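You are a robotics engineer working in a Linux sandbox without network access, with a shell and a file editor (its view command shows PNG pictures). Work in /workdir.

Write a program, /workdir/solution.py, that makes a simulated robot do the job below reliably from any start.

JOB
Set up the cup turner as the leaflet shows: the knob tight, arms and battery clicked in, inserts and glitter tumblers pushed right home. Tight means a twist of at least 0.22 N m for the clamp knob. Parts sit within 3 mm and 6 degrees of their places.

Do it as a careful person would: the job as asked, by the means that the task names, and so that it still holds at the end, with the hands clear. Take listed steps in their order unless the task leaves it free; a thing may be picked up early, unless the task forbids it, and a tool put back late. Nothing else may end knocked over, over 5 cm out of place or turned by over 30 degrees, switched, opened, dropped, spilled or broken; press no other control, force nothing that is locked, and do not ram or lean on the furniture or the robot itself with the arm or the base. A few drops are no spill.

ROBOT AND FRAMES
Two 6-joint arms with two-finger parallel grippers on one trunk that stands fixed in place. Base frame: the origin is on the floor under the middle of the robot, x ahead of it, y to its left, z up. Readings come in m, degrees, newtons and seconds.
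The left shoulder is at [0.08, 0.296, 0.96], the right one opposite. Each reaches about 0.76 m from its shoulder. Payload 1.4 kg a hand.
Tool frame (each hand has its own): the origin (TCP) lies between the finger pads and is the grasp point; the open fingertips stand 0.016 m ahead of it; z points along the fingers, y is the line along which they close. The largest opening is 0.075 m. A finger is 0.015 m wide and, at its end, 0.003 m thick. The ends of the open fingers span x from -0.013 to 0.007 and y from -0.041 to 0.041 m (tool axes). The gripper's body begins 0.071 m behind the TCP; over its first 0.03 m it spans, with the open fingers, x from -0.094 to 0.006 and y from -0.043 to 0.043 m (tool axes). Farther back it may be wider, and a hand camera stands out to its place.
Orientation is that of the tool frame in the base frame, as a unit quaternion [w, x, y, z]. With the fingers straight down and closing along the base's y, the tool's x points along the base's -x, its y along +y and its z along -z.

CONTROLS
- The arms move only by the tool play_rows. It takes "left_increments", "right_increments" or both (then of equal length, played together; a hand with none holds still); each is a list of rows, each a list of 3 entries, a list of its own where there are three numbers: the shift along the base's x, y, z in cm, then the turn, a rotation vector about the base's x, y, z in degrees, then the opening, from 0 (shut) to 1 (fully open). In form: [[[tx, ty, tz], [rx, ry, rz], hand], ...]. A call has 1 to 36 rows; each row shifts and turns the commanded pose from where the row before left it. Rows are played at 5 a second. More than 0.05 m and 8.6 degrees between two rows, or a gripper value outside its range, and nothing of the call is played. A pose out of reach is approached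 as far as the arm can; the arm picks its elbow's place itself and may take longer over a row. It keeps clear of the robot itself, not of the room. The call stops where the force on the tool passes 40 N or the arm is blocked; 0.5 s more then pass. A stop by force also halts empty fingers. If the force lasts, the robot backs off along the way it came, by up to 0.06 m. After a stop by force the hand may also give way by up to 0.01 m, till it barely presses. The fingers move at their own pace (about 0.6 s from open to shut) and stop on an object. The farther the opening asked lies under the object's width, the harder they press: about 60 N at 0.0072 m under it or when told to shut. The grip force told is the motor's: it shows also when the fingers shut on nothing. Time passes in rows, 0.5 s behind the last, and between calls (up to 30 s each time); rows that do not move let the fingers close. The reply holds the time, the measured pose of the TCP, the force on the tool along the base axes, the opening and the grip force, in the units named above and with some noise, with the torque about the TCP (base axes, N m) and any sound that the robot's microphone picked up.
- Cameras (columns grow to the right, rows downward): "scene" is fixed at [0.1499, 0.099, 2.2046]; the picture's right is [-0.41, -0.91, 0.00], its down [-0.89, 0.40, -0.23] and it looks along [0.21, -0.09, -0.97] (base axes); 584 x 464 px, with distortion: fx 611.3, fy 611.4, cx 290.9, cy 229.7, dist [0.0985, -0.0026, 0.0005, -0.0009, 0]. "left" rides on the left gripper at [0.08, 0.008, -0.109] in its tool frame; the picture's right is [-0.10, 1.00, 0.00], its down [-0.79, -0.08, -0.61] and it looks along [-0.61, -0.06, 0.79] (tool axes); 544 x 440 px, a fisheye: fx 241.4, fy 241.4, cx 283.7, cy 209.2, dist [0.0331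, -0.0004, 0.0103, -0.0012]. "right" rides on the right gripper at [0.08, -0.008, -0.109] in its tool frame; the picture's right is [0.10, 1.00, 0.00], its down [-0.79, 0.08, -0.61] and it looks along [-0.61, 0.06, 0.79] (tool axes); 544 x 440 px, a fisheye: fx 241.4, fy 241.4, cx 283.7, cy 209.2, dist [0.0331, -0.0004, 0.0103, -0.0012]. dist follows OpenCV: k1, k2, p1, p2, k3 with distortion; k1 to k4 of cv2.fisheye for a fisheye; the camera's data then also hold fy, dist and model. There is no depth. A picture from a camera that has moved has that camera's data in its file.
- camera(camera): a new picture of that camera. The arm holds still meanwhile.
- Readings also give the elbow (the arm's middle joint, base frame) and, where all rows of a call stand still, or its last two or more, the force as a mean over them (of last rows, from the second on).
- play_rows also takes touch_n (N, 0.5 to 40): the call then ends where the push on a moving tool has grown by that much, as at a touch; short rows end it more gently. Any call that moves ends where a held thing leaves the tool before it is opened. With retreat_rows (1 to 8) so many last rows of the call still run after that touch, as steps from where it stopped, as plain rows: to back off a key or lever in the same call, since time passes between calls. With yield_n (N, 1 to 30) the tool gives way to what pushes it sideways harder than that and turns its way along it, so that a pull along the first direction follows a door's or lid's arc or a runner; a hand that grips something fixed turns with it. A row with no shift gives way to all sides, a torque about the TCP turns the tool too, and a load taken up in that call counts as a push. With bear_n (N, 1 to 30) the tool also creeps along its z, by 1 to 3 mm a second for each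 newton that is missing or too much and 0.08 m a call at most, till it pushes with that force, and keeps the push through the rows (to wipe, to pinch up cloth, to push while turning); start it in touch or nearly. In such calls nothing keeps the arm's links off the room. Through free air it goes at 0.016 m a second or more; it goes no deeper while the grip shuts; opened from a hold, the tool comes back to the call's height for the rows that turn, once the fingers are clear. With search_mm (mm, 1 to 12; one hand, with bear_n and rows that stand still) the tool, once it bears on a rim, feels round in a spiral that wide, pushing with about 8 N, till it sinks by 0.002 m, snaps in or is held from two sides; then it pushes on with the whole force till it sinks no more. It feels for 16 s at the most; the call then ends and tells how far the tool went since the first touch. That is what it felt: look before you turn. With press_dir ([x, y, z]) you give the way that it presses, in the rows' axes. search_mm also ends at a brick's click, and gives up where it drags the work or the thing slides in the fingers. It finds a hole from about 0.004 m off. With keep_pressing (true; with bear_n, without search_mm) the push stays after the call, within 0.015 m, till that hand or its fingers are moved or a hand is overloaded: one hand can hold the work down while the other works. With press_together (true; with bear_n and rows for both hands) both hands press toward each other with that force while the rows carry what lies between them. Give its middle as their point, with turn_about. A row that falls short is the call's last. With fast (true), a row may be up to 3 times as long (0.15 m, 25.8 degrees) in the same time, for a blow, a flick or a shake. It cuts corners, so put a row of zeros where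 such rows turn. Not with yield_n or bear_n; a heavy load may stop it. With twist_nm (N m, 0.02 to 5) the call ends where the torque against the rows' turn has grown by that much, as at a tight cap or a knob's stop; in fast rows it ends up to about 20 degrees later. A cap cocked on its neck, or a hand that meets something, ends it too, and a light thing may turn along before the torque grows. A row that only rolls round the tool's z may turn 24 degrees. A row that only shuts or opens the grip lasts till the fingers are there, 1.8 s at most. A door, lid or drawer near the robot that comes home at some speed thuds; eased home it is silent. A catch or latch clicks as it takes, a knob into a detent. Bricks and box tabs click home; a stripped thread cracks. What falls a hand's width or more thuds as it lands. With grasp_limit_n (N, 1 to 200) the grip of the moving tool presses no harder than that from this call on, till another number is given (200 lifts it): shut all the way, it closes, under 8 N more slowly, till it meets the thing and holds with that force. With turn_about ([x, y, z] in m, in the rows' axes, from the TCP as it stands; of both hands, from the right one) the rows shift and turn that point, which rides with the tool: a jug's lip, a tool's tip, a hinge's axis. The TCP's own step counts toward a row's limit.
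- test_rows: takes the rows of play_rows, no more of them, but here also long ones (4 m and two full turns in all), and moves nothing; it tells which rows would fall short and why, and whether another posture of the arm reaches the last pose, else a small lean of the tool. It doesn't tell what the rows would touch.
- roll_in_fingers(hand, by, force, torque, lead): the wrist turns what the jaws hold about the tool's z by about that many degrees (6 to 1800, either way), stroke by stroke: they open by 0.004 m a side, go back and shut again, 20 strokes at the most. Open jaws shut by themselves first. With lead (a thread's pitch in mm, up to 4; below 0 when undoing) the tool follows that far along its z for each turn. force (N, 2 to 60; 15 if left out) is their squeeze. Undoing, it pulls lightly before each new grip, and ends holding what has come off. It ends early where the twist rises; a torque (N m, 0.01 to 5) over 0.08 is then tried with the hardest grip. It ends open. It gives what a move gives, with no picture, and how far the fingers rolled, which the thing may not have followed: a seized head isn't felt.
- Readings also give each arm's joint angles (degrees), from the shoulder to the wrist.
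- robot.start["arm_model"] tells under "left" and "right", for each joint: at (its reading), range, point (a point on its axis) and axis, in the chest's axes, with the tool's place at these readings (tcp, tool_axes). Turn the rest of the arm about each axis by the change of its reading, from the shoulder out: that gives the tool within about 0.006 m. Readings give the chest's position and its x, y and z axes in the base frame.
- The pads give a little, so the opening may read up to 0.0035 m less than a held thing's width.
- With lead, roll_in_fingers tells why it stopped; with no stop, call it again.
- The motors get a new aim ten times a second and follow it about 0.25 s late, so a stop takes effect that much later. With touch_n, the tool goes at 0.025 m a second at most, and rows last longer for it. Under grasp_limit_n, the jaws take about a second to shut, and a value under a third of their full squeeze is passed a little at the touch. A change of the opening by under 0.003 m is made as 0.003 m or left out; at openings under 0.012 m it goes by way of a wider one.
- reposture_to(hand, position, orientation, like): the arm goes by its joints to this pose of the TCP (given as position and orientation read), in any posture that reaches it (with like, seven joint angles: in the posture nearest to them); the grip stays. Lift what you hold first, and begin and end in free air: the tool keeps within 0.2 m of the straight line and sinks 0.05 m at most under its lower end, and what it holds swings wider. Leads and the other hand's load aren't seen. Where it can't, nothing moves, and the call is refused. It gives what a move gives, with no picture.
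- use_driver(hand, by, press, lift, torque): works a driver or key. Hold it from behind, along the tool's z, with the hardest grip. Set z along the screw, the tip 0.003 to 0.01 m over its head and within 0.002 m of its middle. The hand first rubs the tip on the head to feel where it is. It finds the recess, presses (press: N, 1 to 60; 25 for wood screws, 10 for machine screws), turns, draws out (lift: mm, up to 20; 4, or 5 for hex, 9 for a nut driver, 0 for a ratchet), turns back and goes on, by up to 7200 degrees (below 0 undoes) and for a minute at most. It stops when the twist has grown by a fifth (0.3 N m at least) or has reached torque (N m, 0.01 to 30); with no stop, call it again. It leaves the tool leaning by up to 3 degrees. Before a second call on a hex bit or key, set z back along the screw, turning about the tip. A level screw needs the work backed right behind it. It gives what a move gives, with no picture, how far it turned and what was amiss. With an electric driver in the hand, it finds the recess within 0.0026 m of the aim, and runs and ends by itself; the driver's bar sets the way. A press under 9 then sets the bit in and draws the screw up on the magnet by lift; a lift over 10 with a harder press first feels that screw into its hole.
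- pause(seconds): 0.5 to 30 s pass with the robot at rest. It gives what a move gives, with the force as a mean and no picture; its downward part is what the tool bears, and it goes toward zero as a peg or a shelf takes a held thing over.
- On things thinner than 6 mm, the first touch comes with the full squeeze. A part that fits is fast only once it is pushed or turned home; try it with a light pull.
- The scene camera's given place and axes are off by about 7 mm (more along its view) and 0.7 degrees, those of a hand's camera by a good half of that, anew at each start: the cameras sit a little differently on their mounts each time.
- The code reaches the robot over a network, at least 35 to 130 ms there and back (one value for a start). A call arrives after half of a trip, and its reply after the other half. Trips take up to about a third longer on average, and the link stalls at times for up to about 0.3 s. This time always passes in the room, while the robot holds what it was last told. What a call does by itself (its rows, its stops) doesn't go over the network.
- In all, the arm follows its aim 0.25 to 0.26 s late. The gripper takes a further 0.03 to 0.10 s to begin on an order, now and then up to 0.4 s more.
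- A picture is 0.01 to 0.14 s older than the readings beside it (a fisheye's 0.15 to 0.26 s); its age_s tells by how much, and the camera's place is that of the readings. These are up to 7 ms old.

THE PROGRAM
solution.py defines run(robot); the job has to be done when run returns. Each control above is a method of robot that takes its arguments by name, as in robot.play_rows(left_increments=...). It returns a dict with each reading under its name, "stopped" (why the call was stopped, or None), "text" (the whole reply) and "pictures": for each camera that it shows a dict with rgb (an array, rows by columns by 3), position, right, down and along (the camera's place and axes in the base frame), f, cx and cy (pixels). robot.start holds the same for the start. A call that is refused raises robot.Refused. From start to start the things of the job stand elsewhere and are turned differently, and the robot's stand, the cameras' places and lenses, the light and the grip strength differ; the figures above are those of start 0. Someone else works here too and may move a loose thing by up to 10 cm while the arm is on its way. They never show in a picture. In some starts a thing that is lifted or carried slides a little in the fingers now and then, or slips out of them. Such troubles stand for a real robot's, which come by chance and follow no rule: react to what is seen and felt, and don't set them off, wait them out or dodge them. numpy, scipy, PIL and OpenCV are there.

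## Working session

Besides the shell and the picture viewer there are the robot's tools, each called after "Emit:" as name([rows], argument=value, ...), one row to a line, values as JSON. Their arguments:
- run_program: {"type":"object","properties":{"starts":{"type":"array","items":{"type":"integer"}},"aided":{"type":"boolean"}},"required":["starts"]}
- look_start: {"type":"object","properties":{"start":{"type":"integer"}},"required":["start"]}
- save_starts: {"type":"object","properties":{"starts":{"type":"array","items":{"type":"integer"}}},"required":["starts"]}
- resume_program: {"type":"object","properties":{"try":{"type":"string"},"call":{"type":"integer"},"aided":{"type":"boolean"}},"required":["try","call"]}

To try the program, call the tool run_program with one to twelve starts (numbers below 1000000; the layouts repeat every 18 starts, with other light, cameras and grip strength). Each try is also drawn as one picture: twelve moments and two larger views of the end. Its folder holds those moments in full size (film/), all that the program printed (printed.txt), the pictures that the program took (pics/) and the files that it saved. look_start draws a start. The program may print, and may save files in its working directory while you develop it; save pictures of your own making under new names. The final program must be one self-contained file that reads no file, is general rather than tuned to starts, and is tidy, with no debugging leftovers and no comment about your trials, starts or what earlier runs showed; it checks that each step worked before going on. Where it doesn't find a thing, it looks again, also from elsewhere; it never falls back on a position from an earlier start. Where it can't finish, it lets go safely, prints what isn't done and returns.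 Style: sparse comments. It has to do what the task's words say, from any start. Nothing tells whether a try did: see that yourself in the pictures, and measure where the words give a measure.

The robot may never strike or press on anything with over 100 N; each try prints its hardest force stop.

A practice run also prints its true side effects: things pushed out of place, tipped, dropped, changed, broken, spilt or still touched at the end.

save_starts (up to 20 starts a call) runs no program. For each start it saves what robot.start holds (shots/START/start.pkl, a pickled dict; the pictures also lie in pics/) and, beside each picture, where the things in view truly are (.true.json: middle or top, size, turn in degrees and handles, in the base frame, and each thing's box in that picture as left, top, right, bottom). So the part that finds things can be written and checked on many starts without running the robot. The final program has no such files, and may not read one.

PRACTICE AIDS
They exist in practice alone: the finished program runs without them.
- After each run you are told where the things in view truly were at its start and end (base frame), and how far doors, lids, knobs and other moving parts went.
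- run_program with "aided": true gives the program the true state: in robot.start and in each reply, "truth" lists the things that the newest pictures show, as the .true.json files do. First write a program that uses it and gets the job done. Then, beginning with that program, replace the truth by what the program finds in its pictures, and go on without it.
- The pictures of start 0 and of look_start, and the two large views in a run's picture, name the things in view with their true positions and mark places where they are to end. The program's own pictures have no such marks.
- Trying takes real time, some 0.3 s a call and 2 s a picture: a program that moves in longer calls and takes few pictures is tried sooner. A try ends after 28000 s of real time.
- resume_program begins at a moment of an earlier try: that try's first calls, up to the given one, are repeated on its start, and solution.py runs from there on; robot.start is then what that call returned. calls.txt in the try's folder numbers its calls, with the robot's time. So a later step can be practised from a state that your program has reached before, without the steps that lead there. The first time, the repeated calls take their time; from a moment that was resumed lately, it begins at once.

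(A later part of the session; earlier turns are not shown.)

```bash
cd /workdir && cat dev/p4c_find.py dev/p4d_survey.py
```

```text
# ---------------------------------------------------------------- finding parts

SIDES = [np.eye(4), turn(EX, 90), turn(EX, -90), turn(EY, 90), turn(EY, -90), turn(EX, 180)]
ALIKE = {"bar": [A @ B for A in turns(EZ, 180) for B in turns(EY, 180)], "knob": turns(EZ, 60), "pan": turns(EZ, 180),
         "arm": turns(EX, 90), "insert": [A @ B for A in turns(EZ, 180) for B in turns(EX, 5)],
         "red": turns(EX, 5), "blue": turns(EX, 5), "rest": turns(EZ, 180)}
FLAT = ("base", "rest")


def twins(kind, T):
    return T @ np.array(ALIKE.get(kind, [np.eye(4)]))


def likest(kind, T, other):
    """Of the poses that look the same as T, the one turned most like the other."""
    same = twins(kind, T)
    return same[(same[:, :3, :3] * other[:3, :3]).sum((1, 2)).argmax()]


def stands_like(kind, T, other):
    return (twins(kind, T)[:, 2, :3] @ other[2, :3]).max() > 0.9


def distinct(kind, poses, degrees):
    kept = []
    for T in poses:
        if not kept or np.einsum("aij,bij->ab", twins(kind, T)[:, :3, :3], np.array(kept)[:, :3, :3]).max() < 1 + 2 * np.cos(degrees * DEG):
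            kept.append(T)
    return np.array(kept)


def misfit(tint, material, up):
    mean, sigma = tint_of(material, up)
    off = (tint - mean) / sigma
    off[..., 0] *= np.where(off[..., 0] < 0, 0.5, 1)  # it may lie in a shadow
    return 0.5 * (off ** 2).sum(-1)


class Evidence:
    """What a picture shows that the known things don't explain."""

    def __init__(self, view, scene):
        self.view, self.eye = view, view.T[:3, 3]
        h, w = view.smooth.shape[:2]
        uv = np.stack(np.meshgrid(np.arange(0.5, w, 2), np.arange(0.5, h, 2)), -1)
        self.rays, self.size = view.rays(uv).reshape(-1, 3), uv.shape[:2]
        self.depth, _, self.material, self.normal = cast(scene + view.own, self.eye, self.rays)
        self.depth[~view.inside(uv).ravel()] = 0
        self.tint = np.log((view.smooth + FLARE) / (BOARD_COLOUR + FLARE)) @ TO_TINT
        board = self.tint[::2, ::2].reshape(-1, 3)[(self.material == MATERIAL["board"]) & (self.depth > 0)]
        if len(board) > 100:
            blue = board[:, 2] - board[:, 1]
            white = np.median(board[(blue >= np.percentile(blue, 70)) & (blue <= np.percentile(blue, 90))], 0)
            off = misfit(board - white, MATERIAL["board"], np.ones(1))
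            self.tint -= np.median(board[off <= max(off.min(), 4)], 0)
        self.explain()

    def explain(self):
        material, up = (a.reshape(self.size) for a in (self.material, self.normal[:, 2]))
        fits = [misfit(self.tint[::2, ::2], np.roll(material, d, axis), np.roll(up, d, axis)) for d in (-1, 1) for axis in (0, 1)]
        self.explained = np.minimum(np.min(fits, 0), 5)

    def add(self, part):
        depth, _, material, normal = cast([part], self.eye, self.rays)
        nearer = depth < self.depth
        self.depth[nearer], self.material[nearer], self.normal[nearer] = depth[nearer], material[nearer], normal[nearer]
        self.explain()

    def gain(self, points, materials, up):
        """How much better (-1 to 1) the picture is explained with such faces there, and where that is seen."""
        uv = np.rint(self.view.project(points) / 2).astype(int)
        u, v = (np.clip(uv[..., k], 0, self.size[1 - k] - 1) for k in (0, 1))
        seen = norm(points - self.eye, axis=-1) < self.depth.reshape(self.size)[v, u] + 4 * MM
        return np.clip((self.explained[v, u] - misfit(self.tint[2 * v, 2 * u], materials, up)) / 3, -1, 1) * seen, seen

    def weigh(self, kind, poses):
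        """For a part at each pose: the gain summed over its outline, and the size of that outline."""
        points, normals, materials = PATCHES[kind]
        points, normals = swept(poses, points), normals @ np.swapaxes(poses[:, :3, :3], 1, 2)
        pick = np.nonzero(np.einsum("ijk,ijk->ij", normals, self.eye - points) > 0)
        points, normals = points[pick], normals[pick]
        size = (normals * (self.eye - points)).sum(1) / norm(self.eye - points, axis=1) ** 3
        gain, seen = self.gain(points, materials[pick[1]], unit(normals)[:, 2])
        return [np.bincount(pick[0], size * g, len(poses)) for g in (gain, seen)]


class Relief:
    """The height of what lies on the table."""

    STEP, CORNER, SIZE = 0.003, np.array([0.05, -0.75]), (270, 500)

    def __init__(self, parts):
        self.grid = np.stack(np.meshgrid(*map(np.arange, self.SIZE), indexing="ij"), -1) * self.STEP + self.CORNER
        self.height = np.full(self.SIZE, TABLE_LEVEL - 0.1)
        for part in parts:
            self.add(part)

    def add(self, part):
        eye = np.r_[part.T[:2, 3], 300.0]
        rays = unit(np.c_[self.grid.reshape(-1, 2), np.full(np.prod(self.SIZE), TABLE_LEVEL)] - eye)
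        height = np.maximum(eye[2] + cast([part], eye, rays)[0] * rays[:, 2], 0)
        self.height = np.maximum(self.height, cv2.erode(height.reshape(self.SIZE), np.ones((2, 2))))

    def at(self, points):
        cell = np.clip(((points[..., :2] - self.CORNER) / self.STEP + 1).astype(int), 0, np.array(self.SIZE) - 1)
        return self.height[cell[..., 0], cell[..., 1]]

    def lowest(self, kind, poses):
        """The height at which a part comes to lie in each of these poses."""
        points = swept(poses, np.vstack([SHAPES[kind].corners, PATCHES[kind][0][::3]]))
        return poses[:, 2, 3] + (self.at(points) - points[..., 2]).max(1)

    def settle(self, kind, T):
        """T tipped into the nearest stable pose."""
        for degrees in (4, 4, 4, 3, 2, 2, 1, 1, 0.5, 0.5, 0.25) * (kind not in FLAT) + (0,):
            tips = [np.eye(3)] + [rot(Y[:3, 0] * degrees * DEG) for Y in turn(EZ, heading(T[:3, np.abs(T[2, :3]).argmin()])) @ np.array(turns(EZ, 15))]
            tried = pose(T[:3, 3], np.array(tips) @ T[:3, :3])
            tried[:, 2, 3] = self.lowest(kind, tried)
            T = tried[(tried[:, 2, 3] + 1e-6 * (np.arange(len(tips)) > 0)).argmin()]
        return T


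class Finder:
    """Looks for parts in some pictures, by their colours first and then by their edges."""

    def __init__(self, world, views, lost=()):
        self.world, self.lost = world, list(lost)
        self.evidence = [Evidence(view, self.scene(view)) for view in views]
        self.floor = Relief(world.fixtures[:2])
        self.relief = copy.copy(self.floor)
        for part in world.known(self.lost):
            self.relief.add(part)

    def scene(self, view):
        return [p for p in self.world.scenery(view.hand) + self.world.fixtures[2:3] if p not in self.lost]

    def add(self, part):
        for known in self.evidence + [self.relief]:
            known.add(part)

    def peaks(self, kind, relief, near, count=3):
        points, _, materials = PATCHES[kind]
        material = np.bincount(materials).argmax()
        size = np.sort(np.ptp(points[materials == material], axis=0))
        grid, ground = relief.grid[::2, ::2], relief.height[::2, ::2]
        total = np.zeros_like(ground)
        for share in (0.5, 0.9):
            points = np.dstack([grid, ground + share * size[0]])
            gains, seen = zip(*(e.gain(points, material, np.array([[[0.2]], [[1.0]]])) for e in self.evidence))
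            total += np.max(gains, 1).sum(0) / (np.sum(seen, 0) + 1)
        total = cv2.GaussianBlur(total, (0, 0), np.sqrt(size[1] * size[2]) / 5 / (2 * relief.STEP))
        total[(np.abs(apply(inv(self.world.board.T), np.dstack([grid, ground]))) > (0.225, 0.54, 0.1)).any(-1)] = -9
        if near is not None:
            total -= 2 * (norm(grid - near[:2], axis=-1) / 0.2) ** 4
        found = []
        for _ in range(count):
            k = np.unravel_index(total.argmax(), total.shape)
            if not found or total[k] > max(0.3 * best, 0):
                best = total[k] if not found else best
                found.append(np.r_[grid[k], ground[k]])
            total[norm(grid - grid[k], axis=-1) < 0.5 * size[2] + 0.015] = -9
        return found

    def climb(self, kind, relief, evidence, poses, scales):
        """Nudge each pose into one that explains the pictures better; gives them with their values, best first."""
        size = np.ptp(SHAPES[kind].corners, axis=0)
        rows, dims = np.arange(len(poses)), 3 if kind in FLAT else 6

        def nudged(poses, amounts):
            """The poses moved by these amounts: along, across, round, up, and tipped both ways."""
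            lying = poses[:, :2, :3] * size
            along = lying[rows, :, norm(lying, axis=1).argmax(1)]
            axes = spin(EZ, np.arctan2(along[:, 1], along[:, 0]))
            reach = np.abs(np.swapaxes(axes, 1, 2) @ poses[:, :3, :3]) @ size
            by = np.zeros(amounts.shape[:2] + (6,))
            by[..., [0, 1, 5, 2, 3, 4][:dims]] = amounts
            shifts = by[..., :3] * (reach * (0.2, 0.2, 0) + 0.004)[:, None] @ np.swapaxes(axes, 1, 2)
            turned = Rotation.from_rotvec((by[..., 3:] * 0.22 @ np.swapaxes(axes, 1, 2)).reshape(-1, 3)).as_matrix()
            tried = pose((poses[:, None, :3, 3] + shifts).reshape(-1, 3), turned @ poses[:, :3, :3].repeat(by.shape[1], 0))
            floor = relief.lowest(kind, tried)
            above = np.maximum(poses[:, 2, 3] - relief.lowest(kind, poses), 0)[:, None] + shifts[..., 2]
            tried[:, 2, 3] = floor + np.clip(above.ravel(), 0, 0.008)
            gain, outline = np.sum([e.weigh(kind, tried) for e in evidence], 0)
            lifted = tried[:, 2, 3] - floor + 0.7 * (tried[:, 2, 3] - TABLE_LEVEL)
            return tried.reshape(len(poses), -1, 4, 4), gain.reshape(len(poses), -1), outline.mean(), lifted.reshape(len(poses), -1)

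        for scale in scales:
            steps = np.r_[np.zeros((1, dims)), np.eye(dims), -np.eye(dims)] * scale
            tried, gain, outline, lifted = nudged(poses, np.tile(steps, (len(poses), 1, 1)))
            values = gain / (outline + 1e-6) - 4 * lifted
            ahead, back = np.maximum(values[:, 1:] - values[:, :1], 0).reshape(-1, 2, dims).swapaxes(0, 1)
            joint, gain, _, lifted = nudged(poses, np.sign(ahead - back)[:, None] * scale)
            tried, values = np.hstack([tried, joint]), np.hstack([values, gain / (outline + 1e-6) - 4 * lifted])
            poses, value = tried[rows, values.argmax(1)], values.max(1)
        return poses[np.argsort(-value)], np.sort(value)[::-1]

    def judge(self, kind, T, evidence, tilt):
        """Fit the edges of a part at about T; gives the pose, what its edges and colours earn, and out of how much."""
        part, sigma = new_part(kind, T), spread((4, 4, 0.5 * tilt), (tilt, tilt, 5), level(T))
        scenes = [self.scene(e.view) + [part] for e in evidence]
        locate(evidence[0].view, part, [part], scenes[0], sigma, 1)
        for reach, widths in ((5, (3, 2)), (4, (1.6, 1.2, 1))):
            edge_sets = [Edges(e.view, [part], scene, reach) for e, scene in zip(evidence, scenes)]
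            adjust(edge_sets, {part: (T, sigma)}, widths)
        gain, outline = np.sum([e.weigh(kind, part.T[None]) for e in evidence], 0)[:, 0]
        counts = [edges.weight.sum() if edges.count else 0 for edges in edge_sets]
        return part.T, (np.dot([edges.quality() - 0.35 for edges in edge_sets], counts), gain), (sum(counts) + 10, outline + 1e-3)

    def clearest(self, kind, T):
        outlines = [e.weigh(kind, T[None])[1][0] for e in self.evidence]
        return [self.evidence[k] for k in np.argsort(outlines)[::-1][:4]]

    def confirm(self, kind, T):
        T, earned, out_of = self.judge(kind, T, self.clearest(kind, T), 0.1 if kind in FLAT else 1.5)
        return 0.35 + np.divide(earned, out_of).sum(), T

    def find(self, kind, near, before):
        """The merit (about 1 if sure) and pose of the likeliest such part; before is how it stood when last seen."""
        relief = self.floor if kind in FLAT else self.relief
        turned = distinct(kind, [Y @ S for S in SIDES[:1 if kind in FLAT else 6] for Y in turns(EZ, 20)], 15)
        spots, found = [], [(0.0, before)]
        for peak in self.peaks(kind, relief, near):
            evidence = self.clearest(kind, pose(peak + 0.02 * EZ))
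            poses, values = self.climb(kind, relief, evidence[:3], pose(peak - EZ, turned[:, :3, :3]), (1, 0.8))
            spots.append((values[0], evidence, poses))
        for value, evidence, poses in spots:
            if value > max(0, max(spot[0] for spot in spots) - 0.25):
                poses = self.climb(kind, relief, evidence, distinct(kind, poses, 30)[:12], (0.8, 0.6, 0.4, 0.25))[0]
                turned_over = [poses[0] @ S @ Y for S in SIDES[:1 if kind in FLAT else 6] for Y in turns(EZ, 90)]
                turned_over = pose(poses[0, :3, 3] - EZ, np.array(turned_over)[:, :3, :3])
                poses = distinct(kind, np.r_[poses[:1], turned_over, poses[1:4]], 25)
                poses = self.climb(kind, relief, evidence, poses, (0.6, 0.4, 0.25, 0.15))[0]
                usual = np.array([stands_like(kind, T, before) for T in poses])
                poses = poses[(np.cumsum(usual) <= 5) & usual | (np.arange(len(poses)) < 5)]
                judged = [self.judge(kind, relief.settle(kind, T), evidence, 0.5) for T in poses]
                if kind not in FLAT and np.ptp(relief.at(apply(poses[0], 1.1 * SKINS[kind]))) > 2 * MM:
                    judged += [self.judge(kind, T, evidence, 4) for T in poses[:2]]
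                fitted, earned, out_of = map(np.array, zip(*judged))
                merits = 0.35 + (earned / np.median(out_of, 0)).sum(1) - 0.15 * (np.arange(len(judged)) >= len(poses))
                found += zip(merits, fitted)
        merit, T = max(found, key=lambda f: f[0] + 0.08 * stands_like(kind, f[1], before))
        return merit, likest(kind, T, before)

def find_board(views):
    """The pose at which a rectangle of the board's size is bluest against a band round it."""
    step, top = 0.008, TABLE_LEVEL + BOARD_THICKNESS * MM
    x, y = np.meshgrid(np.arange(0.05, 0.85, step), np.arange(-0.8, 0.8, step), indexing="ij")
    grid = np.stack([x, y, np.full_like(x, top)], -1)
    total, count = np.zeros_like(x), np.ones_like(x)
    for view in views:
        uv, eye = view.project(grid), view.T[:3, 3]
        seen = view.inside(uv) & np.isinf(cast(view.own, eye, unit(grid - eye).reshape(-1, 3))[0]).reshape(x.shape)
        colour = np.log(view.sample(uv) + 0.05)
        total += seen * np.clip(colour[..., 2] - colour[..., 0], -0.4, 0.4)
        count += seen
    best = []
    for yaw in np.arange(-30, 30.1, 1.0):
        patch = np.stack(np.meshgrid(np.arange(-40, 41), np.arange(-70, 71), [0], indexing="ij"), -1)[:, :, 0] * step
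        out = (np.abs(apply(turn(EZ, -yaw), patch)[..., :2]) - np.array(BOARD_SIZE) * MM / 2).max(-1)
        kernel = np.clip(-out / step, -1, 1) * (np.abs(out) < 0.04)
        score = cv2.filter2D(total / count, -1, kernel / np.abs(kernel).sum(), borderType=cv2.BORDER_CONSTANT)
        best.append((score.max(), tuple(grid.reshape(-1, 3)[score.argmax()]), yaw))
    score, at, yaw = max(best)
    return pose(at) @ turn(EZ, yaw), score


def calibrate(world, views):
    """Set the board, and both hands against it, from their first pictures."""
    for hand in world.hands:
        hand.find_mount([view for view in views if view.hand is hand])
    for view in views:
        view.hand.place(view)
    world.set_board(find_board(views)[0])
    for hand in world.hands:
        own, trials = [view for view in views if view.hand is hand], []
        for first in range(len(own)):
            hand.calibration = Calibration(hand.linkage)
            trials.append((sum(world.register(view).quality for view in own[first:] + own[:first]), hand.calibration))
        hand.calibration = max(trials, key=lambda trial: trial[0])[1]
    drift = np.mean([hand.calibration.state[Calibration.ROOM] for hand in world.hands], 0) * (1, 1, 0, 0, 0, 1)
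    world.board.T = pose(Calibration.PIVOT) @ exp6(-drift) @ pose(-Calibration.PIVOT) @ world.board.T
    for hand in world.hands:
        hand.calibration.state[Calibration.ROOM] -= drift
    for view in views:
        world.register(view)


# Where the left hand looks from first (x, y, z, yaw, tilt); the right hand mirrors it.
OUTLOOKS = [(0.27, 0.38, 1.0, -15, 20), (0.30, 0.12, 0.99, -35, 22), (0.40, 0.12, 0.96, 5, 12),
            (0.42, 0.33, 0.95, -45, 10), (0.32, 0.33, 0.93, 15, 18)]
ROUNDS = ("base", "red blue insert insert rest rest", "red blue insert insert pan pan motor motor battery bar arm arm knob")
SURE = 0.75


def leaning(point, yaw, tilt):
    return pose(point) @ turn(EZ, yaw) @ turn(EY, -tilt) @ DOWN


def look_round(world):
    views = []
    outlooks = {hand: [leaning((x, 0.05 + hand.sign * y, z), hand.sign * yaw, tilt) for x, y, z, yaw, tilt in OUTLOOKS]
                for hand in world.hands}
    for hand in world.hands:
        hand.go(outlooks[hand][0])
    for hand in world.hands:
        for T, opening in zip(outlooks[hand], itertools.cycle((1.0, 0.6))):
            hand.opening = opening
            hand.go(T, speed=0.04, rest=2)
            views.append(hand.picture())
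        hand.go(outlooks[hand][0])
    return views


def survey(world):
    """Find the board and all that lies on it."""
    views, merits = look_round(world), {}
    calibrate(world, views)
    for kinds in ROUNDS:
        world.parts = [part for part in world.parts if part.kind in FLAT]
        finder = Finder(world, views)
        for kind in kinds.split():
            merit, T = finder.find(kind, None, turn(EX, -90 * (kind == "battery")))
            part = new_part(kind, T if merit else world.board.T @ T)
            part.slack, part.lost, merits[part] = resting(T, 1.5, 1.5, 0.15 if kind in FLAT else 1), merit < 0.3, merit
            world.parts.append(part)
            if not part.lost:
                finder.add(part)
            if kind == "base":
                world.base = part
                if merit < SURE:
                    seek(world, part, views)
        for view in views:
            world.register(view)
    LOG("SURVEY", " ".join("%s %.2f" % (p.kind, merits[p]) for p in world.parts))
    world.parts = [part for part in world.parts if not (part.kind == "rest" and part.lost)]
    for part in world.parts:
        if merits[part] < SURE and part.kind not in FLAT:
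            seek(world, part)


def peek(world, point, earlier=(), hidden=()):
    """Take a picture of that point, from another side than the earlier ones."""
    options = []
    for hand, yaw, tilt, far in itertools.product(world.hands, range(-90, 91, 30), (0, 20, 40), (140, 190)):
        T = leaning(point, yaw, tilt) @ shift(x=-35, z=-far)
        eye, room = (T @ hand.mount)[:3, 3], hand.reaches(T)
        if room > 8 and T[2, 3] > TABLE_LEVEL + 0.16 and clearance(swept([T], hand.skin()), world.fixtures + world.lying())[0] > 0.025:
            blocked = cast(world.lying(hidden), eye, unit(point - eye)[None])[0][0] < norm(point - eye) - 0.03
            fresh = min([norm(eye - view.T[:3, 3]) for view in earlier] + [0.15])
            cost = 3 * bool(hand.held) + 3 * blocked - 20 * fresh + 10 / room + far / 100 + gap(hand.T, T)[0]
            options.append((cost, len(options), hand, T))
    for _, _, hand, T in sorted(options)[:6]:
        world.park(world.other(hand))
        hand.opening = hand.opening if hand.held else 1.0
        if world.route(hand, T):
            world.travel(hand, T)
            return hand
    return None


def relocate(world, part, views, near):
    """Put the part where these pictures show it; tells whether they do."""
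    finder = Finder(world, views, world.group(part))
    stayed, found = finder.confirm(part.kind, part.T), finder.find(part.kind, near, part.T)
    merit, T = stayed if stayed[0] + 0.12 > found[0] else found
    LOG("  relocate", part.kind, len(views), "stayed %.2f found %.2f" % (stayed[0], found[0]), P6(inv(part.T) @ found[1]))
    if merit > SURE - 0.15 * (len(views) > 2):
        part.T, part.lost = T, False
        part.slack = resting(T, 1.5, 1.5, 0.1 if part.kind in FLAT else 1)
        return True
    return False


def seek(world, part, views=()):
    """Look for a part from round about where it was, and then all over the table."""
    views, here = list(views), np.r_[part.T[:2, 3], world.board.T[2, 3] + 0.02]
    around = [apply(world.board.T, (x, y, 0.02)) for x in (-0.11, 0.09) for y in (-0.42, -0.21, 0, 0.21, 0.42)]
    part.lost = True
    for point in [here] * 3 + sorted(around, key=lambda p: norm(p - here)):
        hand = peek(world, point, views, world.group(part))
        if hand:
            views.append(world.look(hand))
            if relocate(world, part, views[-4:], point):
                world.register(views[-1], part)
                return
    raise Trouble("the %s is nowhere to be seen" % part.kind)


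def inspect(world, hand, part):
    """Make sure of a part that may have been moved; tells whether it lies about where it was thought to."""
    before, part.slack = part.T, resting(part.T, 3, 3, 0.1 if part.kind in FLAT else 1)
    view = world.look(hand, part)
    if relocate(world, part, [view], part.T[:3, 3]):
        world.register(view, part)
    else:
        seek(world, part, [view])
        return False
    distance, angle = gap(before, part.T)
    return distance < 0.006 and angle < 8
```

```bash
cd /workdir && cat dev/p5_grasp.py dev/p6a_seats.py dev/p6b_push.py dev/p6c_base.py dev/p7_job.py
```

```text
# ---------------------------------------------------------------- grasps

PAD_AHEAD = 10.0
HOVER = 0.05


def round_pinches(places, width, step=15):
    return [((x, 0, 0), T[:3, 1], width, cost) for x, cost in places for T in turns(EX, step, 180)]


# Point between the pads, closing axis, width (mm) and how little it is liked.
PINCHES = {
    "base": [((BLOCK_X, POST_Y, 80), axis, 14, 0) for axis in (EX, EY)],
    "motor": [((0, 0, 12), EY, 46, 0), ((0, 0, 22), EY, 46, 0.5), ((0, 0, 24), EX, 49.6, 1.0)],
    "bar": [((0, y, z), EX, 27.4, abs(y) / 40 + (z - 4) / 3) for y in (-50, -25, 0, 25, 50) for z in (4, 6)],
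    "knob": [((0, 0, 4), T[:3, 1], 29.4, 0) for T in turns(EZ, 60, 180)]
    + [((0, 0, 5), T[:3, 0], 33.5, 1.5) for T in turns(EZ, 60, 180)],
    "pan": [((x, 0, 2), EY, 58, abs(x) / 50) for x in (-25, 0, 25)]
    + [((x, 0, 6), EX, 2, 2.5) for x in (-51, 51)],
    "arm": [((39, 0, 0), axis, 24, 0) for axis in (EY, EZ)] + round_pinches([(15, 1.5)], 15.8),
    "insert": round_pinches([(-6, 0)], 50),
    "red": round_pinches([(-15, 0)], 56.2),
    "blue": round_pinches([(-15, 0)], 56.2),
    "battery": [((0, 0, 9), EY, 30, 0), ((0, -4, 7), EX, 44, 0.3), ((0, -4, 0), EZ, 42, 0.6)],
}
SYMMETRIES = {"motor": [np.eye(4)], "bar": turns(EZ, 180), "knob": turns(EZ, 15), "pan": turns(EZ, 180),
              "arm": turns(EX, 90), "insert": turns(EX, 15), "red": turns(EX, 15), "blue": turns(EX, 15),
              "battery": [np.eye(4)]}
STANCES = {"motor": [shift(z=31)], "bar": [shift(z=5)], "pan": [shift(z=8.5)],
           "knob": [shift(z=10.5), shift(z=14.7) @ turn(EX, 90)], "arm": [shift(z=12)],
           "battery": [shift(z=21), shift(z=15) @ turn(EX, -90)],
           "insert": [shift(z=26) @ turn(EY, a) for a in (-90, 90)],
           "red": [shift(z=50) @ turn(EY, -90)], "blue": [shift(z=50) @ turn(EY, -90)]}


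class Grasps:
    """All the ways to take one kind of part: the tool's poses in the part's frame."""

    def __init__(self, kind):
        found = []
        for point, axis, width, cost in PINCHES[kind]:
            first = unit(np.cross(axis, EX if abs(axis[0]) < 0.01 else EZ))
            for y in (axis, -axis):
                start = pose(np.array(point) * MM, np.c_[np.cross(y, first), y, first])
                found += [(start @ T @ shift(z=-PAD_AHEAD), width * MM, cost) for T in turns(EY, 10)]
        T, width, cost = map(np.array, zip(*found))
        free = clearance(swept(T, BODY_SKIN), [new_part(kind, np.eye(4))]) > 6 * MM
        self.T, self.width, self.cost = T[free], width[free], cost[free] / 2


def awkwardness(hand, tools, lift=HOVER):
    """How awkward each of these poses is for the hand; inf where it can't be had."""
    tilt = np.arccos(np.clip(-tools[:, 2, 2], -1, 1)) / DEG
    cost = np.full(len(tools), np.inf)
    k = np.nonzero(tilt < 66)[0]
    tools = tools[k]
    room = np.minimum(hand.reaches(tools), hand.reaches(tools + pose(lift * EZ) - np.eye(4)) + 3)
    awkward = ((tilt[k] - 20) / 40) ** 2 + 8 / np.maximum(room, 1) + 2 * tools[:, 2, 1] ** 2
    for T in hand.shunned:
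        awkward += 4 * (norm(tools[:, :3, 3] - T[:3, 3], axis=1) < 0.04) * ((tools[:, :3, :3] * T[:3, :3]).sum((1, 2)) > 2.85)
    cost[k] = np.where(room > 4, awkward, np.inf)
    return cost


class Place:
    """A pose for a part, and the straight way that it is moved to get there."""

    def __init__(self, T, way=-EZ, run=0.0, final=False):
        self.T, self.way, self.run, self.final = T, way, run, final


class Move:
    """One lift of a part: the hand, its grasp, where it goes, the room beside the fingers, and how far they draw it in."""

    def __init__(self, hand, grasp, width, place, room, aside=0.0):
        self.hand, self.grasp, self.width, self.place, self.room, self.aside = hand, grasp, width, place, room, aside


class Planner:
    LIFT_COST = 5.0

    def __init__(self, world):
        self.world = world
        self.grasps = {kind: Grasps(kind) for kind in PINCHES}

    def finger_room(self, hand, part, place, grasp, width, gaps=(8, 5, 3)):
        """How far (m) the fingers can open to each side there, or 0 if the hand doesn't fit."""
        obstacles = self.world.fixtures + self.world.lying([part])
        tool = place.T @ grasp
        poses = [moved(tool, EZ * h) for h in (0, 0.015, 0.03, HOVER)]
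        poses += [moved(tool, -place.way * s) for s in np.arange(place.run, 0, -0.015)]
        if (clearance(swept(poses, BODY_SKIN), obstacles).min() < 7 * MM
                or min(hand.reaches(hand.calibration.reading(poses[k])) for k in (0, 2)) < 2):
            return 0
        for side in np.array(gaps) * MM:
            fingers = swept(poses, finger_skin(min(width + 2 * side, FULL_WIDTH)))
            if clearance(fingers, obstacles[:2]).min() > 1.2 * MM and clearance(fingers, obstacles[2:]).min() > 2.5 * MM:
                return side
        return 0

    def spots(self, part, keep_out, count=9):
        """Free places on the board or the table, far from other things and from each other."""
        grid = np.array([(x, y, 0) for x in range(-165, 136, 20) for y in range(-480, 481, 20)]) * MM
        inside = np.array(BOARD_SIZE) * MM / 2 - np.abs(grid[:, :2])
        grid[inside.min(1) < 0, 2] = -BOARD_THICKNESS * MM
        grid = apply(self.world.board.T, grid)
        others = np.vstack([apply(p.T, SKINS[p.kind]) for p in self.world.lying([part]) + keep_out])
        room = np.minimum(cKDTree(others[:, :2]).query(grid[:, :2])[0], np.abs(inside.min(1)) + 0.012)
        merit = np.minimum(room, 0.07) - 0.1 * np.abs(grid[:, 0] - 0.36) - 0.03 * np.abs(grid[:, 1])
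        found = []
        for k in np.argsort(-merit):
            if room[k] > 0.028 and len(found) < count and all(norm(grid[k] - p) > 0.07 for p in found):
                found.append(grid[k])
        return found

    def stops(self, part, keep_out=(), final=False):
        """Places where the part could be put down."""
        spots = self.spots(part, list(keep_out))
        poses = np.array([pose(p) @ yaw @ stance for p in spots for yaw in turns(EZ, 15) for stance in STANCES[part.kind]])
        points = swept(poses, SKINS[part.kind][::3])
        free = clearance(points, self.world.lying([part]) + list(keep_out) + self.world.fixtures[2:]) > 0.014
        local = apply(inv(self.world.board.T), points)
        inside = (np.array(BOARD_SIZE) * MM / 2 - np.abs(local[..., :2])).min(-1)
        flat = np.where(local[..., 2].min(1) > -4 * MM, inside.min(1) > -4 * MM, inside.max(1) < -6 * MM)
        return [Place(T, final=final) for T in poses[free & flat & (local[..., 0].min(1) > -0.195)]]

    def chain(self, part, places, lifts, aside):
        """The cheapest series of at most that many lifts from where the part lies to a final place."""
        grasps, hands = self.grasps[part.kind], self.world.hands
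        places = [Place(moved(part.T, aside * EX))] + places
        cost = np.array([np.hstack([awkwardness(hand, place.T @ grasps.T) + grasps.cost for hand in hands]) for place in places])
        if aside:
            across = (np.abs((part.T @ grasps.T)[:, 0, 1]) > 0.9) & (grasps.width + 2 * aside < FULL_WIDTH - 8 * MM)
            cost[0, ~np.tile(across, 2)] = np.inf
        final = np.array([place.final for place in places])
        rooms, n = {}, len(grasps.T)
        for _ in range(2500):
            to_go, choices = np.where(final, 0.0, np.inf), []
            for _ in range(lifts):
                arrive = cost + to_go[:, None]
                total = cost + arrive[1:].min(0) + self.LIFT_COST
                choices.append((total.argmin(1), arrive[1:].argmin(0) + 1))
                to_go = np.where(final, 0.0, total.min(1))
            if np.isinf(to_go[0]):
                break
            here, moves, known = 0, [], len(rooms)
            for best, target in reversed(choices):
                g, there = best[here], target[best[here]]
                hand, grasp, width = hands[g // n], grasps.T[g % n], grasps.width[g % n]
                for end in {here, there} - {end for end in (here, there) if (end, g) in rooms}:
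                    gaps = [aside / MM + 4] if aside and not end else (8, 5, 3)
                    rooms[end, g] = self.finger_room(hand, part, places[end], grasp, width, gaps)
                    cost[end, g] += max(0.008 / rooms[end, g] - 1, 0) if rooms[end, g] else np.inf
                moves.append(Move(hand, grasp, width, places[there], rooms[here, g], aside))
                here = there
                if final[here]:
                    break
            if known == len(rooms):
                return to_go[0], moves
        return np.inf, []

    def next_move(self, part, goals):
        """The first lift on the way to a goal. A part too near the robot is drawn away from it by the closing fingers."""
        cost, moves = self.chain(part, goals, 1, 0)
        for aside in (0, 0.018):
            if cost > (100 if aside else 2 * self.LIFT_COST + 2):
                cost, moves = self.chain(part, goals + self.stops(part), 4, aside)
        if not moves:
            raise Trouble("there is no way to take the " + part.kind)
        LOG("PLAN", part.kind, "%.1f" % cost, [(m.hand.side, describe(m.place.T @ m.grasp), P6(m.grasp), m.room, m.aside) for m in moves])
        return moves[0]

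    def onward(self, hand, *choices):
        """Where to take the held part, as it lies in the fingers: the easiest place of the first choice that has one."""
        part = hand.held
        grasp = inv(part.local)
        for places in (choice() for choice in choices):
            costs = awkwardness(hand, np.array([place.T @ grasp for place in places]).reshape(-1, 4, 4), 0.03)
            for k in np.argsort(costs)[:30]:
                room = np.isfinite(costs[k]) and self.finger_room(hand, part, places[k], grasp, hand.width, (8, 5, 3, 2))
                if room:
                    return places[k], room
        raise Trouble("there is nowhere to put the " + part.kind)

# ---------------------------------------------------------------- where the parts belong

SHAFT_Z = POCKET_FLOOR + 40
ARM_X = -15.2
INSERT_X = ARM_X - 2.6 - 26
TUMBLER_X = INSERT_X - 26 - 4 + 50


class Seat:
    """A part's place in the base's frame, the way it goes in, over what length (mm), and the seat it hangs on."""

    def __init__(self, kind, at, way, engaged, on=None):
        self.kind, self.local, self.way, self.engaged, self.on = kind, shift(*at), way, engaged * MM, on
        self.part = None

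    def pose(self, base):
        if self.on is None:
            return base.T @ self.local
        same = min(SYMMETRIES[self.on.kind], key=lambda S: gap(self.on.part.local @ S, self.on.local)[1])
        return self.on.part.T @ same @ inv(self.on.local) @ self.local

    def direction(self, base):
        return self.pose(base)[:3, :3] @ self.way

    def places(self, base):
        T, way = self.pose(base), self.direction(base)
        return [Place(T @ same, way, self.engaged + 0.012, True) for same in SYMMETRIES[self.kind]]


def seats():
    """The leaflet's steps 2 to 9, in order."""
    motors = [Seat("motor", (BLOCK_X, y, POCKET_FLOOR + 31), -EZ, 14) for y in STATIONS]
    clamp = [Seat("bar", (BLOCK_X, POST_Y, POCKET_FLOOR + 67), -EZ, 8), Seat("knob", (BLOCK_X, POST_Y, 114.5), -EZ, 14)]
    pans = [Seat("pan", (PAN_X, y, PLATE_TOP + 8.5), -EZ, 2) for y in STATIONS]
    arms = [Seat("arm", (ARM_X, y, SHAFT_Z), EX, 17, on) for y, on in zip(STATIONS, motors)]
    inserts = [Seat("insert", (INSERT_X, y, SHAFT_Z), EX, 50, on) for y, on in zip(STATIONS, arms)]
    tumblers = [Seat(kind, (TUMBLER_X, y, SHAFT_Z), EX, 96, on) for kind, y, on in zip(("red", "blue"), STATIONS, inserts)]
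    return motors + clamp + pans + arms + inserts + tumblers + [Seat("battery", (*DOCK, PLATE_TOP + 21), -EZ, 12)]

# ---------------------------------------------------------------- pushing

TIPS = 0.008
TIP_SKIN = np.vstack([finger_skin(TIPS), BODY_SKIN])


def pointing(point, yaw, tilt, roll=0):
    """The tool's pose with its fingertips at that point."""
    return pose(point) @ turn(EZ, yaw) @ turn(EY, -tilt) @ DOWN @ turn(EZ, roll) @ shift(z=-16)


def touching(T, way):
    """T set back so that the foremost corner of the fingers lies where their middle tip was."""
    corners = apply(T, TIP_SKIN[TIP_SKIN[:, 2] > 0.015])
    return moved(T, -way * ((corners - apply(T, (0, 0, 0.016))) @ way).max())


class Push:
    """A straight push from where the hand is. The command is bent so that the force doesn't tilt the soft wrist."""

    def __init__(self, hand, way, point):
        self.hand, self.way, self.point = hand, way, point
        self.rest, self.origin = hand.aim, hand.T[:3, 3]
        self.give = (hand.strained(hand.aim, way, point) - hand.aim)[:3, 3] @ way
        self.depth, self.force, self.going = 0.0, 0.0, 1.0

    def aim(self, depth, force, also=0):
        at = self.way * depth
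        return self.hand.strained(moved(self.rest, at), self.way * force + also, self.point + at)

    def play(self, depth, force, brace=None, speed=0.004):
        beside = brace and (brace.hand, brace.aim(brace.depth, brace.force, -0.4 * force * self.way))
        reply = self.hand.play(self.hand.rows_along([self.aim(depth, force)], speed), beside=beside)
        if reply["stopped"]:
            raise Trouble("a push was stopped: " + reply["stopped"])
        return reply

    def advance(self, step, brace=None):
        """Go a step further, or push the harder by what it falls short."""
        reply = self.play(self.depth + self.going * step, self.force + (1 - self.going) * step / self.give, brace)
        gained = (self.hand.T[:3, 3] - self.origin) @ self.way - self.depth
        self.depth += gained
        self.force += (step - gained) / self.give
        self.going = float(np.clip(gained / step, 0, 1))
        return reply

    def ease(self, brace=None, back=0.0):
        self.play(self.depth - back, 0, brace, 0.008)
        self.force = 0.0


def plan_press(world, part, tail, run):
    """Poses for one hand to push on a part's tail and for the other to hold the clamp bar down, near that line."""
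    base, way = world.base.T, world.base.T[:3, 0]
    obstacles = world.fixtures + world.lying()
    shank = TIP_SKIN[TIP_SKIN[:, 2] < 0.008]
    station = apply(inv(base), tail)[1] / MM
    spots = [(BLOCK_X + 4, POST_Y + s * y, POCKET_FLOOR + 72) for s in (1, -1) for y in (32, 48, 64)]
    best = (np.inf,)
    for pusher in world.hands:
        helper = world.other(pusher)
        holds = [(touching(pointing(apply(base, np.array(p) * MM), yaw, tilt, roll), -EZ), abs(p[1] - station) / 40 + tilt / 40)
                 for p in spots for yaw in range(-90, 91, 15) for tilt in (0, 15, 30, 45) for roll in (-30, 0, 30)]
        H, hold_cost = map(np.array, zip(*holds))
        room = np.minimum(helper.reaches(H), helper.reaches(H + pose(0.02 * EZ) - np.eye(4)))
        H, hold_cost = H[room > 10], (hold_cost + 10 / np.maximum(room, 1))[room > 10]
        if not len(H):
            continue
        hold_cost[clearance(swept(H, shank), obstacles) < 4 * MM] = np.inf
        pushes = [(touching(pointing(tail, heading(way) + yaw, tilt, roll), way), abs(yaw) / 60 + abs(tilt - 50) / 20 + abs(roll) / 60)
                  for yaw in range(-60, 61, 15) for tilt in (45, 52, 60) for roll in (-30, 0, 30)]
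        P, push_cost = map(np.array, zip(*pushes))
        stroke = [P + pose(way * s) - np.eye(4) for s in (-0.012, run + 0.004)]
        room = np.minimum(*map(pusher.reaches, stroke))
        push_cost += np.where(room > 12, 10 / np.maximum(room, 1), np.inf)
        push_cost[clearance(swept(P, shank), [part]) < 0.5 * MM] = np.inf
        for poses in stroke:
            push_cost[clearance(swept(poses, TIP_SKIN), [p for p in obstacles if p.kind not in AXLE or
                                                        abs(p.local[1, 3] / MM - station) > 20 or p.parent is None]) < 5 * MM] = np.inf
        for k in np.argsort(push_cost)[:6]:
            bulk = [p for poses in stroke for p in gripper_parts(poses[k], TIPS) + [new_part("wrist", poses[k])]]
            room = np.minimum(clearance(swept(H, TIP_SKIN), bulk, 0.05), apart(helper.balls(H), pusher.balls(stroke[1][k])))
            cost = push_cost[k] + np.where(room > 0.022, hold_cost - 20 * room, np.inf)
            if cost.min() < best[0]:
                best = cost.min(), pusher, P[k], H[cost.argmin()]
    if not np.isfinite(best[0]):
        raise Trouble("no way to push the %s home" % part.kind)
    return best[1:]


AXLE = ("arm", "insert", "red", "blue")


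# ---------------------------------------------------------------- where to work on the base

def unhandiness(world, centres):
    """How hard the work would be with the base's middle at each of these points, square to the board."""
    knob = centres + world.board.T[:3, :3] @ (BLOCK_X * MM, POST_Y * MM, 0)
    near, far = np.sort([norm((knob - hand.linkage.points[0])[:, :2], axis=1) for hand in world.hands], 0)
    overhang = -0.075 - apply(inv(world.board.T), centres)[:, 0]
    excess = np.array([(near - 0.48) / 0.02, (far - 0.58) / 0.04, (0.42 - centres[:, 0]) / 0.03, overhang / 0.025])
    return (np.maximum(excess, 0) ** 2).sum(0)


def plan_base(world):
    """A way (shift, then turn) to a handier place for the base, and the parts that lie in it; none if it stands well."""
    start, board = world.base.T, world.board.T
    yaw = wrap(heading(board[:3, 0]) - heading(start[:3, 0]))
    others = [part for part in world.lying(world.group(world.base))]
    outlines = [apply(part.T, SKINS[part.kind][::2]) for part in others]
    owner = np.repeat(np.arange(len(others)), [len(points) for points in outlines])
    outlines = np.vstack(outlines)[:, :2]
    fixed = np.array([part.kind in ("rest", "red", "blue", "insert") for part in others])

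    def gaps(path):
        local = np.abs((outlines - path[:, None, :2, 3]) @ path[:, :2, :2])
        least = np.ones(len(others))
        np.minimum.at(least, owner, (local - (0.095, 0.118)).max(-1).min(0))
        return least

    needed = np.minimum(gaps(start[None]) - 2 * MM, 9 * MM)
    centres = apply(board, np.array([(x, y, 0) for x in range(-110, 71, 10) for y in range(-80, 81, 10)]) * MM)
    costs = unhandiness(world, centres) + 5 * norm(centres - start[:3, 3], axis=1)
    best = (unhandiness(world, start[None, :3, 3])[0] - 2 + (yaw / 5) ** 2, [], [])
    for k in np.argsort(costs):
        for angle in [yaw] + [yaw - 360 * np.sign(yaw)] * int(abs(yaw) > 150):
            if costs[k] < best[0]:
                there = pose(centres[k], start[:3, :3])
                path = line(start, there, 0.008) + [there @ turn(EZ, a) for a in np.linspace(0, angle, int(abs(angle) / 4) + 2)[1:]]
                blocking = gaps(np.array(path)) < needed
                cost = costs[k] + 3 * blocking.sum() + 100 * (blocking & fixed).sum()
                if cost < best[0]:
                    best = cost, path, list(itertools.compress(others, blocking))
    return best[1:]


def plan_drag(planner, path):
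    """The grasp on the post that takes the base furthest along the path, and that part of the path."""
    world, grasps = planner.world, planner.grasps["base"]
    path, options = np.array([world.base.T] + path), []
    for hand in world.hands:
        for grasp in grasps.T[grasps.T[:, 2, 2] < -0.7]:
            costs = awkwardness(hand, path @ grasp, 0.03)
            jumps = np.abs(np.diff(hand.linkage.inverse(path @ grasp)[0], axis=0, prepend=np.nan)).max(1) > 20 * DEG
            length = np.argmax(np.r_[(costs > 4) | jumps, True])
            if length > 1 and np.isfinite(awkwardness(hand, path[:1] @ grasp)[0]):
                options.append((costs[:length].max() + costs[0] - 0.5 * length, len(options), hand, grasp, length))
    for _, _, hand, grasp, length in sorted(options):
        if clearance(swept(path[:length] @ grasp, hand.skin()), world.fixtures + world.lying([world.base])).min() > 0.012:
            return Move(hand, grasp, 14 * MM, None, 8 * MM), list(path[1:length])
    raise Trouble("there is no way to move the base")

# ---------------------------------------------------------------- the job

class Job:
    def __init__(self, world):
        self.world, self.planner, self.seats = world, Planner(world), seats()

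    def take(self, part, move):
        world, hand = self.world, move.hand
        world.park(world.other(hand))
        hand.opening = min((move.width + 2 * move.gaps[0]) / FULL_WIDTH, 1.0)
        world.travel(hand, moved(part.T @ move.grasp, HOVER * EZ))
        part.slack = resting(part.T, 2.0, 2.0, 0.5 if abs(part.T[2, :3]).max() > 0.999 else 2.5)
        world.look(hand, part)
        hand.creep(part.T @ move.grasp, -EZ, (35, 22, 12))
        world.look(hand, part)
        hand.creep(part.T @ move.grasp, -EZ, (5, 1.5, 0))
        hand.jaws(0)
        part.attach(hand)
        hand.held, hand.held_width = part, hand.width
        part.slack = spread((1.5, 1.5, 1.5), (2, 3, 2), inv(part.local))
        hand.step(HOVER * EZ, speed=0.015)
        world.look(hand)

    def release(self, hand, gap, parent=None):
        part = hand.held
        hand.jaws(hand.width + 2 * gap + 1 * MM)
        part.attach(parent)
        hand.held = None
        hand.step(HOVER * EZ, speed=0.012)

    def put(self, move):
        world, hand, part = self.world, move.hand, move.hand.held
        world.travel(hand, moved(move.place.T @ inv(part.local), 0.03 * EZ))
        world.look(hand)
        hand.go(moved(move.place.T @ inv(part.local), 0.005 * EZ), speed=0.012)
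        hand.shift_to(moved(move.place.T @ inv(part.local), -0.002 * EZ), speed=0.003)
        self.release(hand, move.gaps[1])
        part.T, part.slack = move.place.T, resting(move.place.T, 2.5, 3)
        world.look(hand, part)

    def fetch(self, part, seat):
        while True:
            move = self.planner.next_move(part, seat.places(self.world.base))
            LOG('MOVE', part.kind, self.planner.last[0], [(m.hand.side, m.width, m.gaps) for m in self.planner.last[1]])
            self.take(part, move)
            if move.place.final:
                return move
            self.put(move)

    def line_up(self, hand, seat, aim):
        """Bring the held part to aim (given in its seat's frame), looking on the way."""
        world, part = self.world, hand.held
        way = seat.direction(world.base)

        def tool():
            return seat.pose(world.base) @ aim @ inv(part.local)

        world.travel(hand, moved(tool(), -0.016 * way))
        sought = [world.base] + ([seat.on.part] if seat.on else [])
        world.base.slack = resting(world.base.T, 1.0, 0.5, 0.05)
        world.look(hand, *sought)
        hand.creep(tool(), way, (12, 9, 6.5))
        world.look(hand, *sought)
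        hand.creep(tool(), way, (4.5, 3, 1.5, 0))

    def offset(self, hand, seat, same):
        return inv(seat.pose(self.world.base) @ same) @ hand.held.T

    def corner_in(self, hand, seat, same, size):
        """Dip one corner into the pocket, draw it into the pocket's corner and stand the part up there."""
        part, base = hand.held, self.world.base
        toward = -np.sign((inv(seat.pose(base)) @ hand.T)[:3, 2] * (1, 1, 0) + (1e-3, 1e-3, 0))
        toward = np.array([1, -np.sign(seat.local[1, 3] - POST_Y * MM), 0])
        corner = pose((toward - EZ) * size / 2 * MM)

        def tipped(degrees, inside, depth):
            lean = turn(np.cross(EZ, toward), degrees)
            return pose((seat.engaged - depth * MM) * EZ - toward * inside * MM) @ corner @ lean @ inv(corner) @ same

        self.line_up(hand, seat, tipped(6, 2, -2))
        LOG('OFF', P6(inv(tipped(6, 2, -2)) @ same @ self.offset(hand, seat, same)))
        start = hand.aim @ inv(hand.read)
        path = [tipped(6, 2, 5), tipped(6, -3.5, 5), tipped(3, -3.5, 5), tipped(0, -3, 6), tipped(0, -1.5, 9), tipped(0, 0, 12)]
        aims = [start @ hand.calibration.reading(seat.pose(base) @ T @ inv(part.local)) for T in path]
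        for a in aims:
            hand.play(hand.rows_along([a], 0.003))
            LOG('OFF', P6(self.offset(hand, seat, same)))
```

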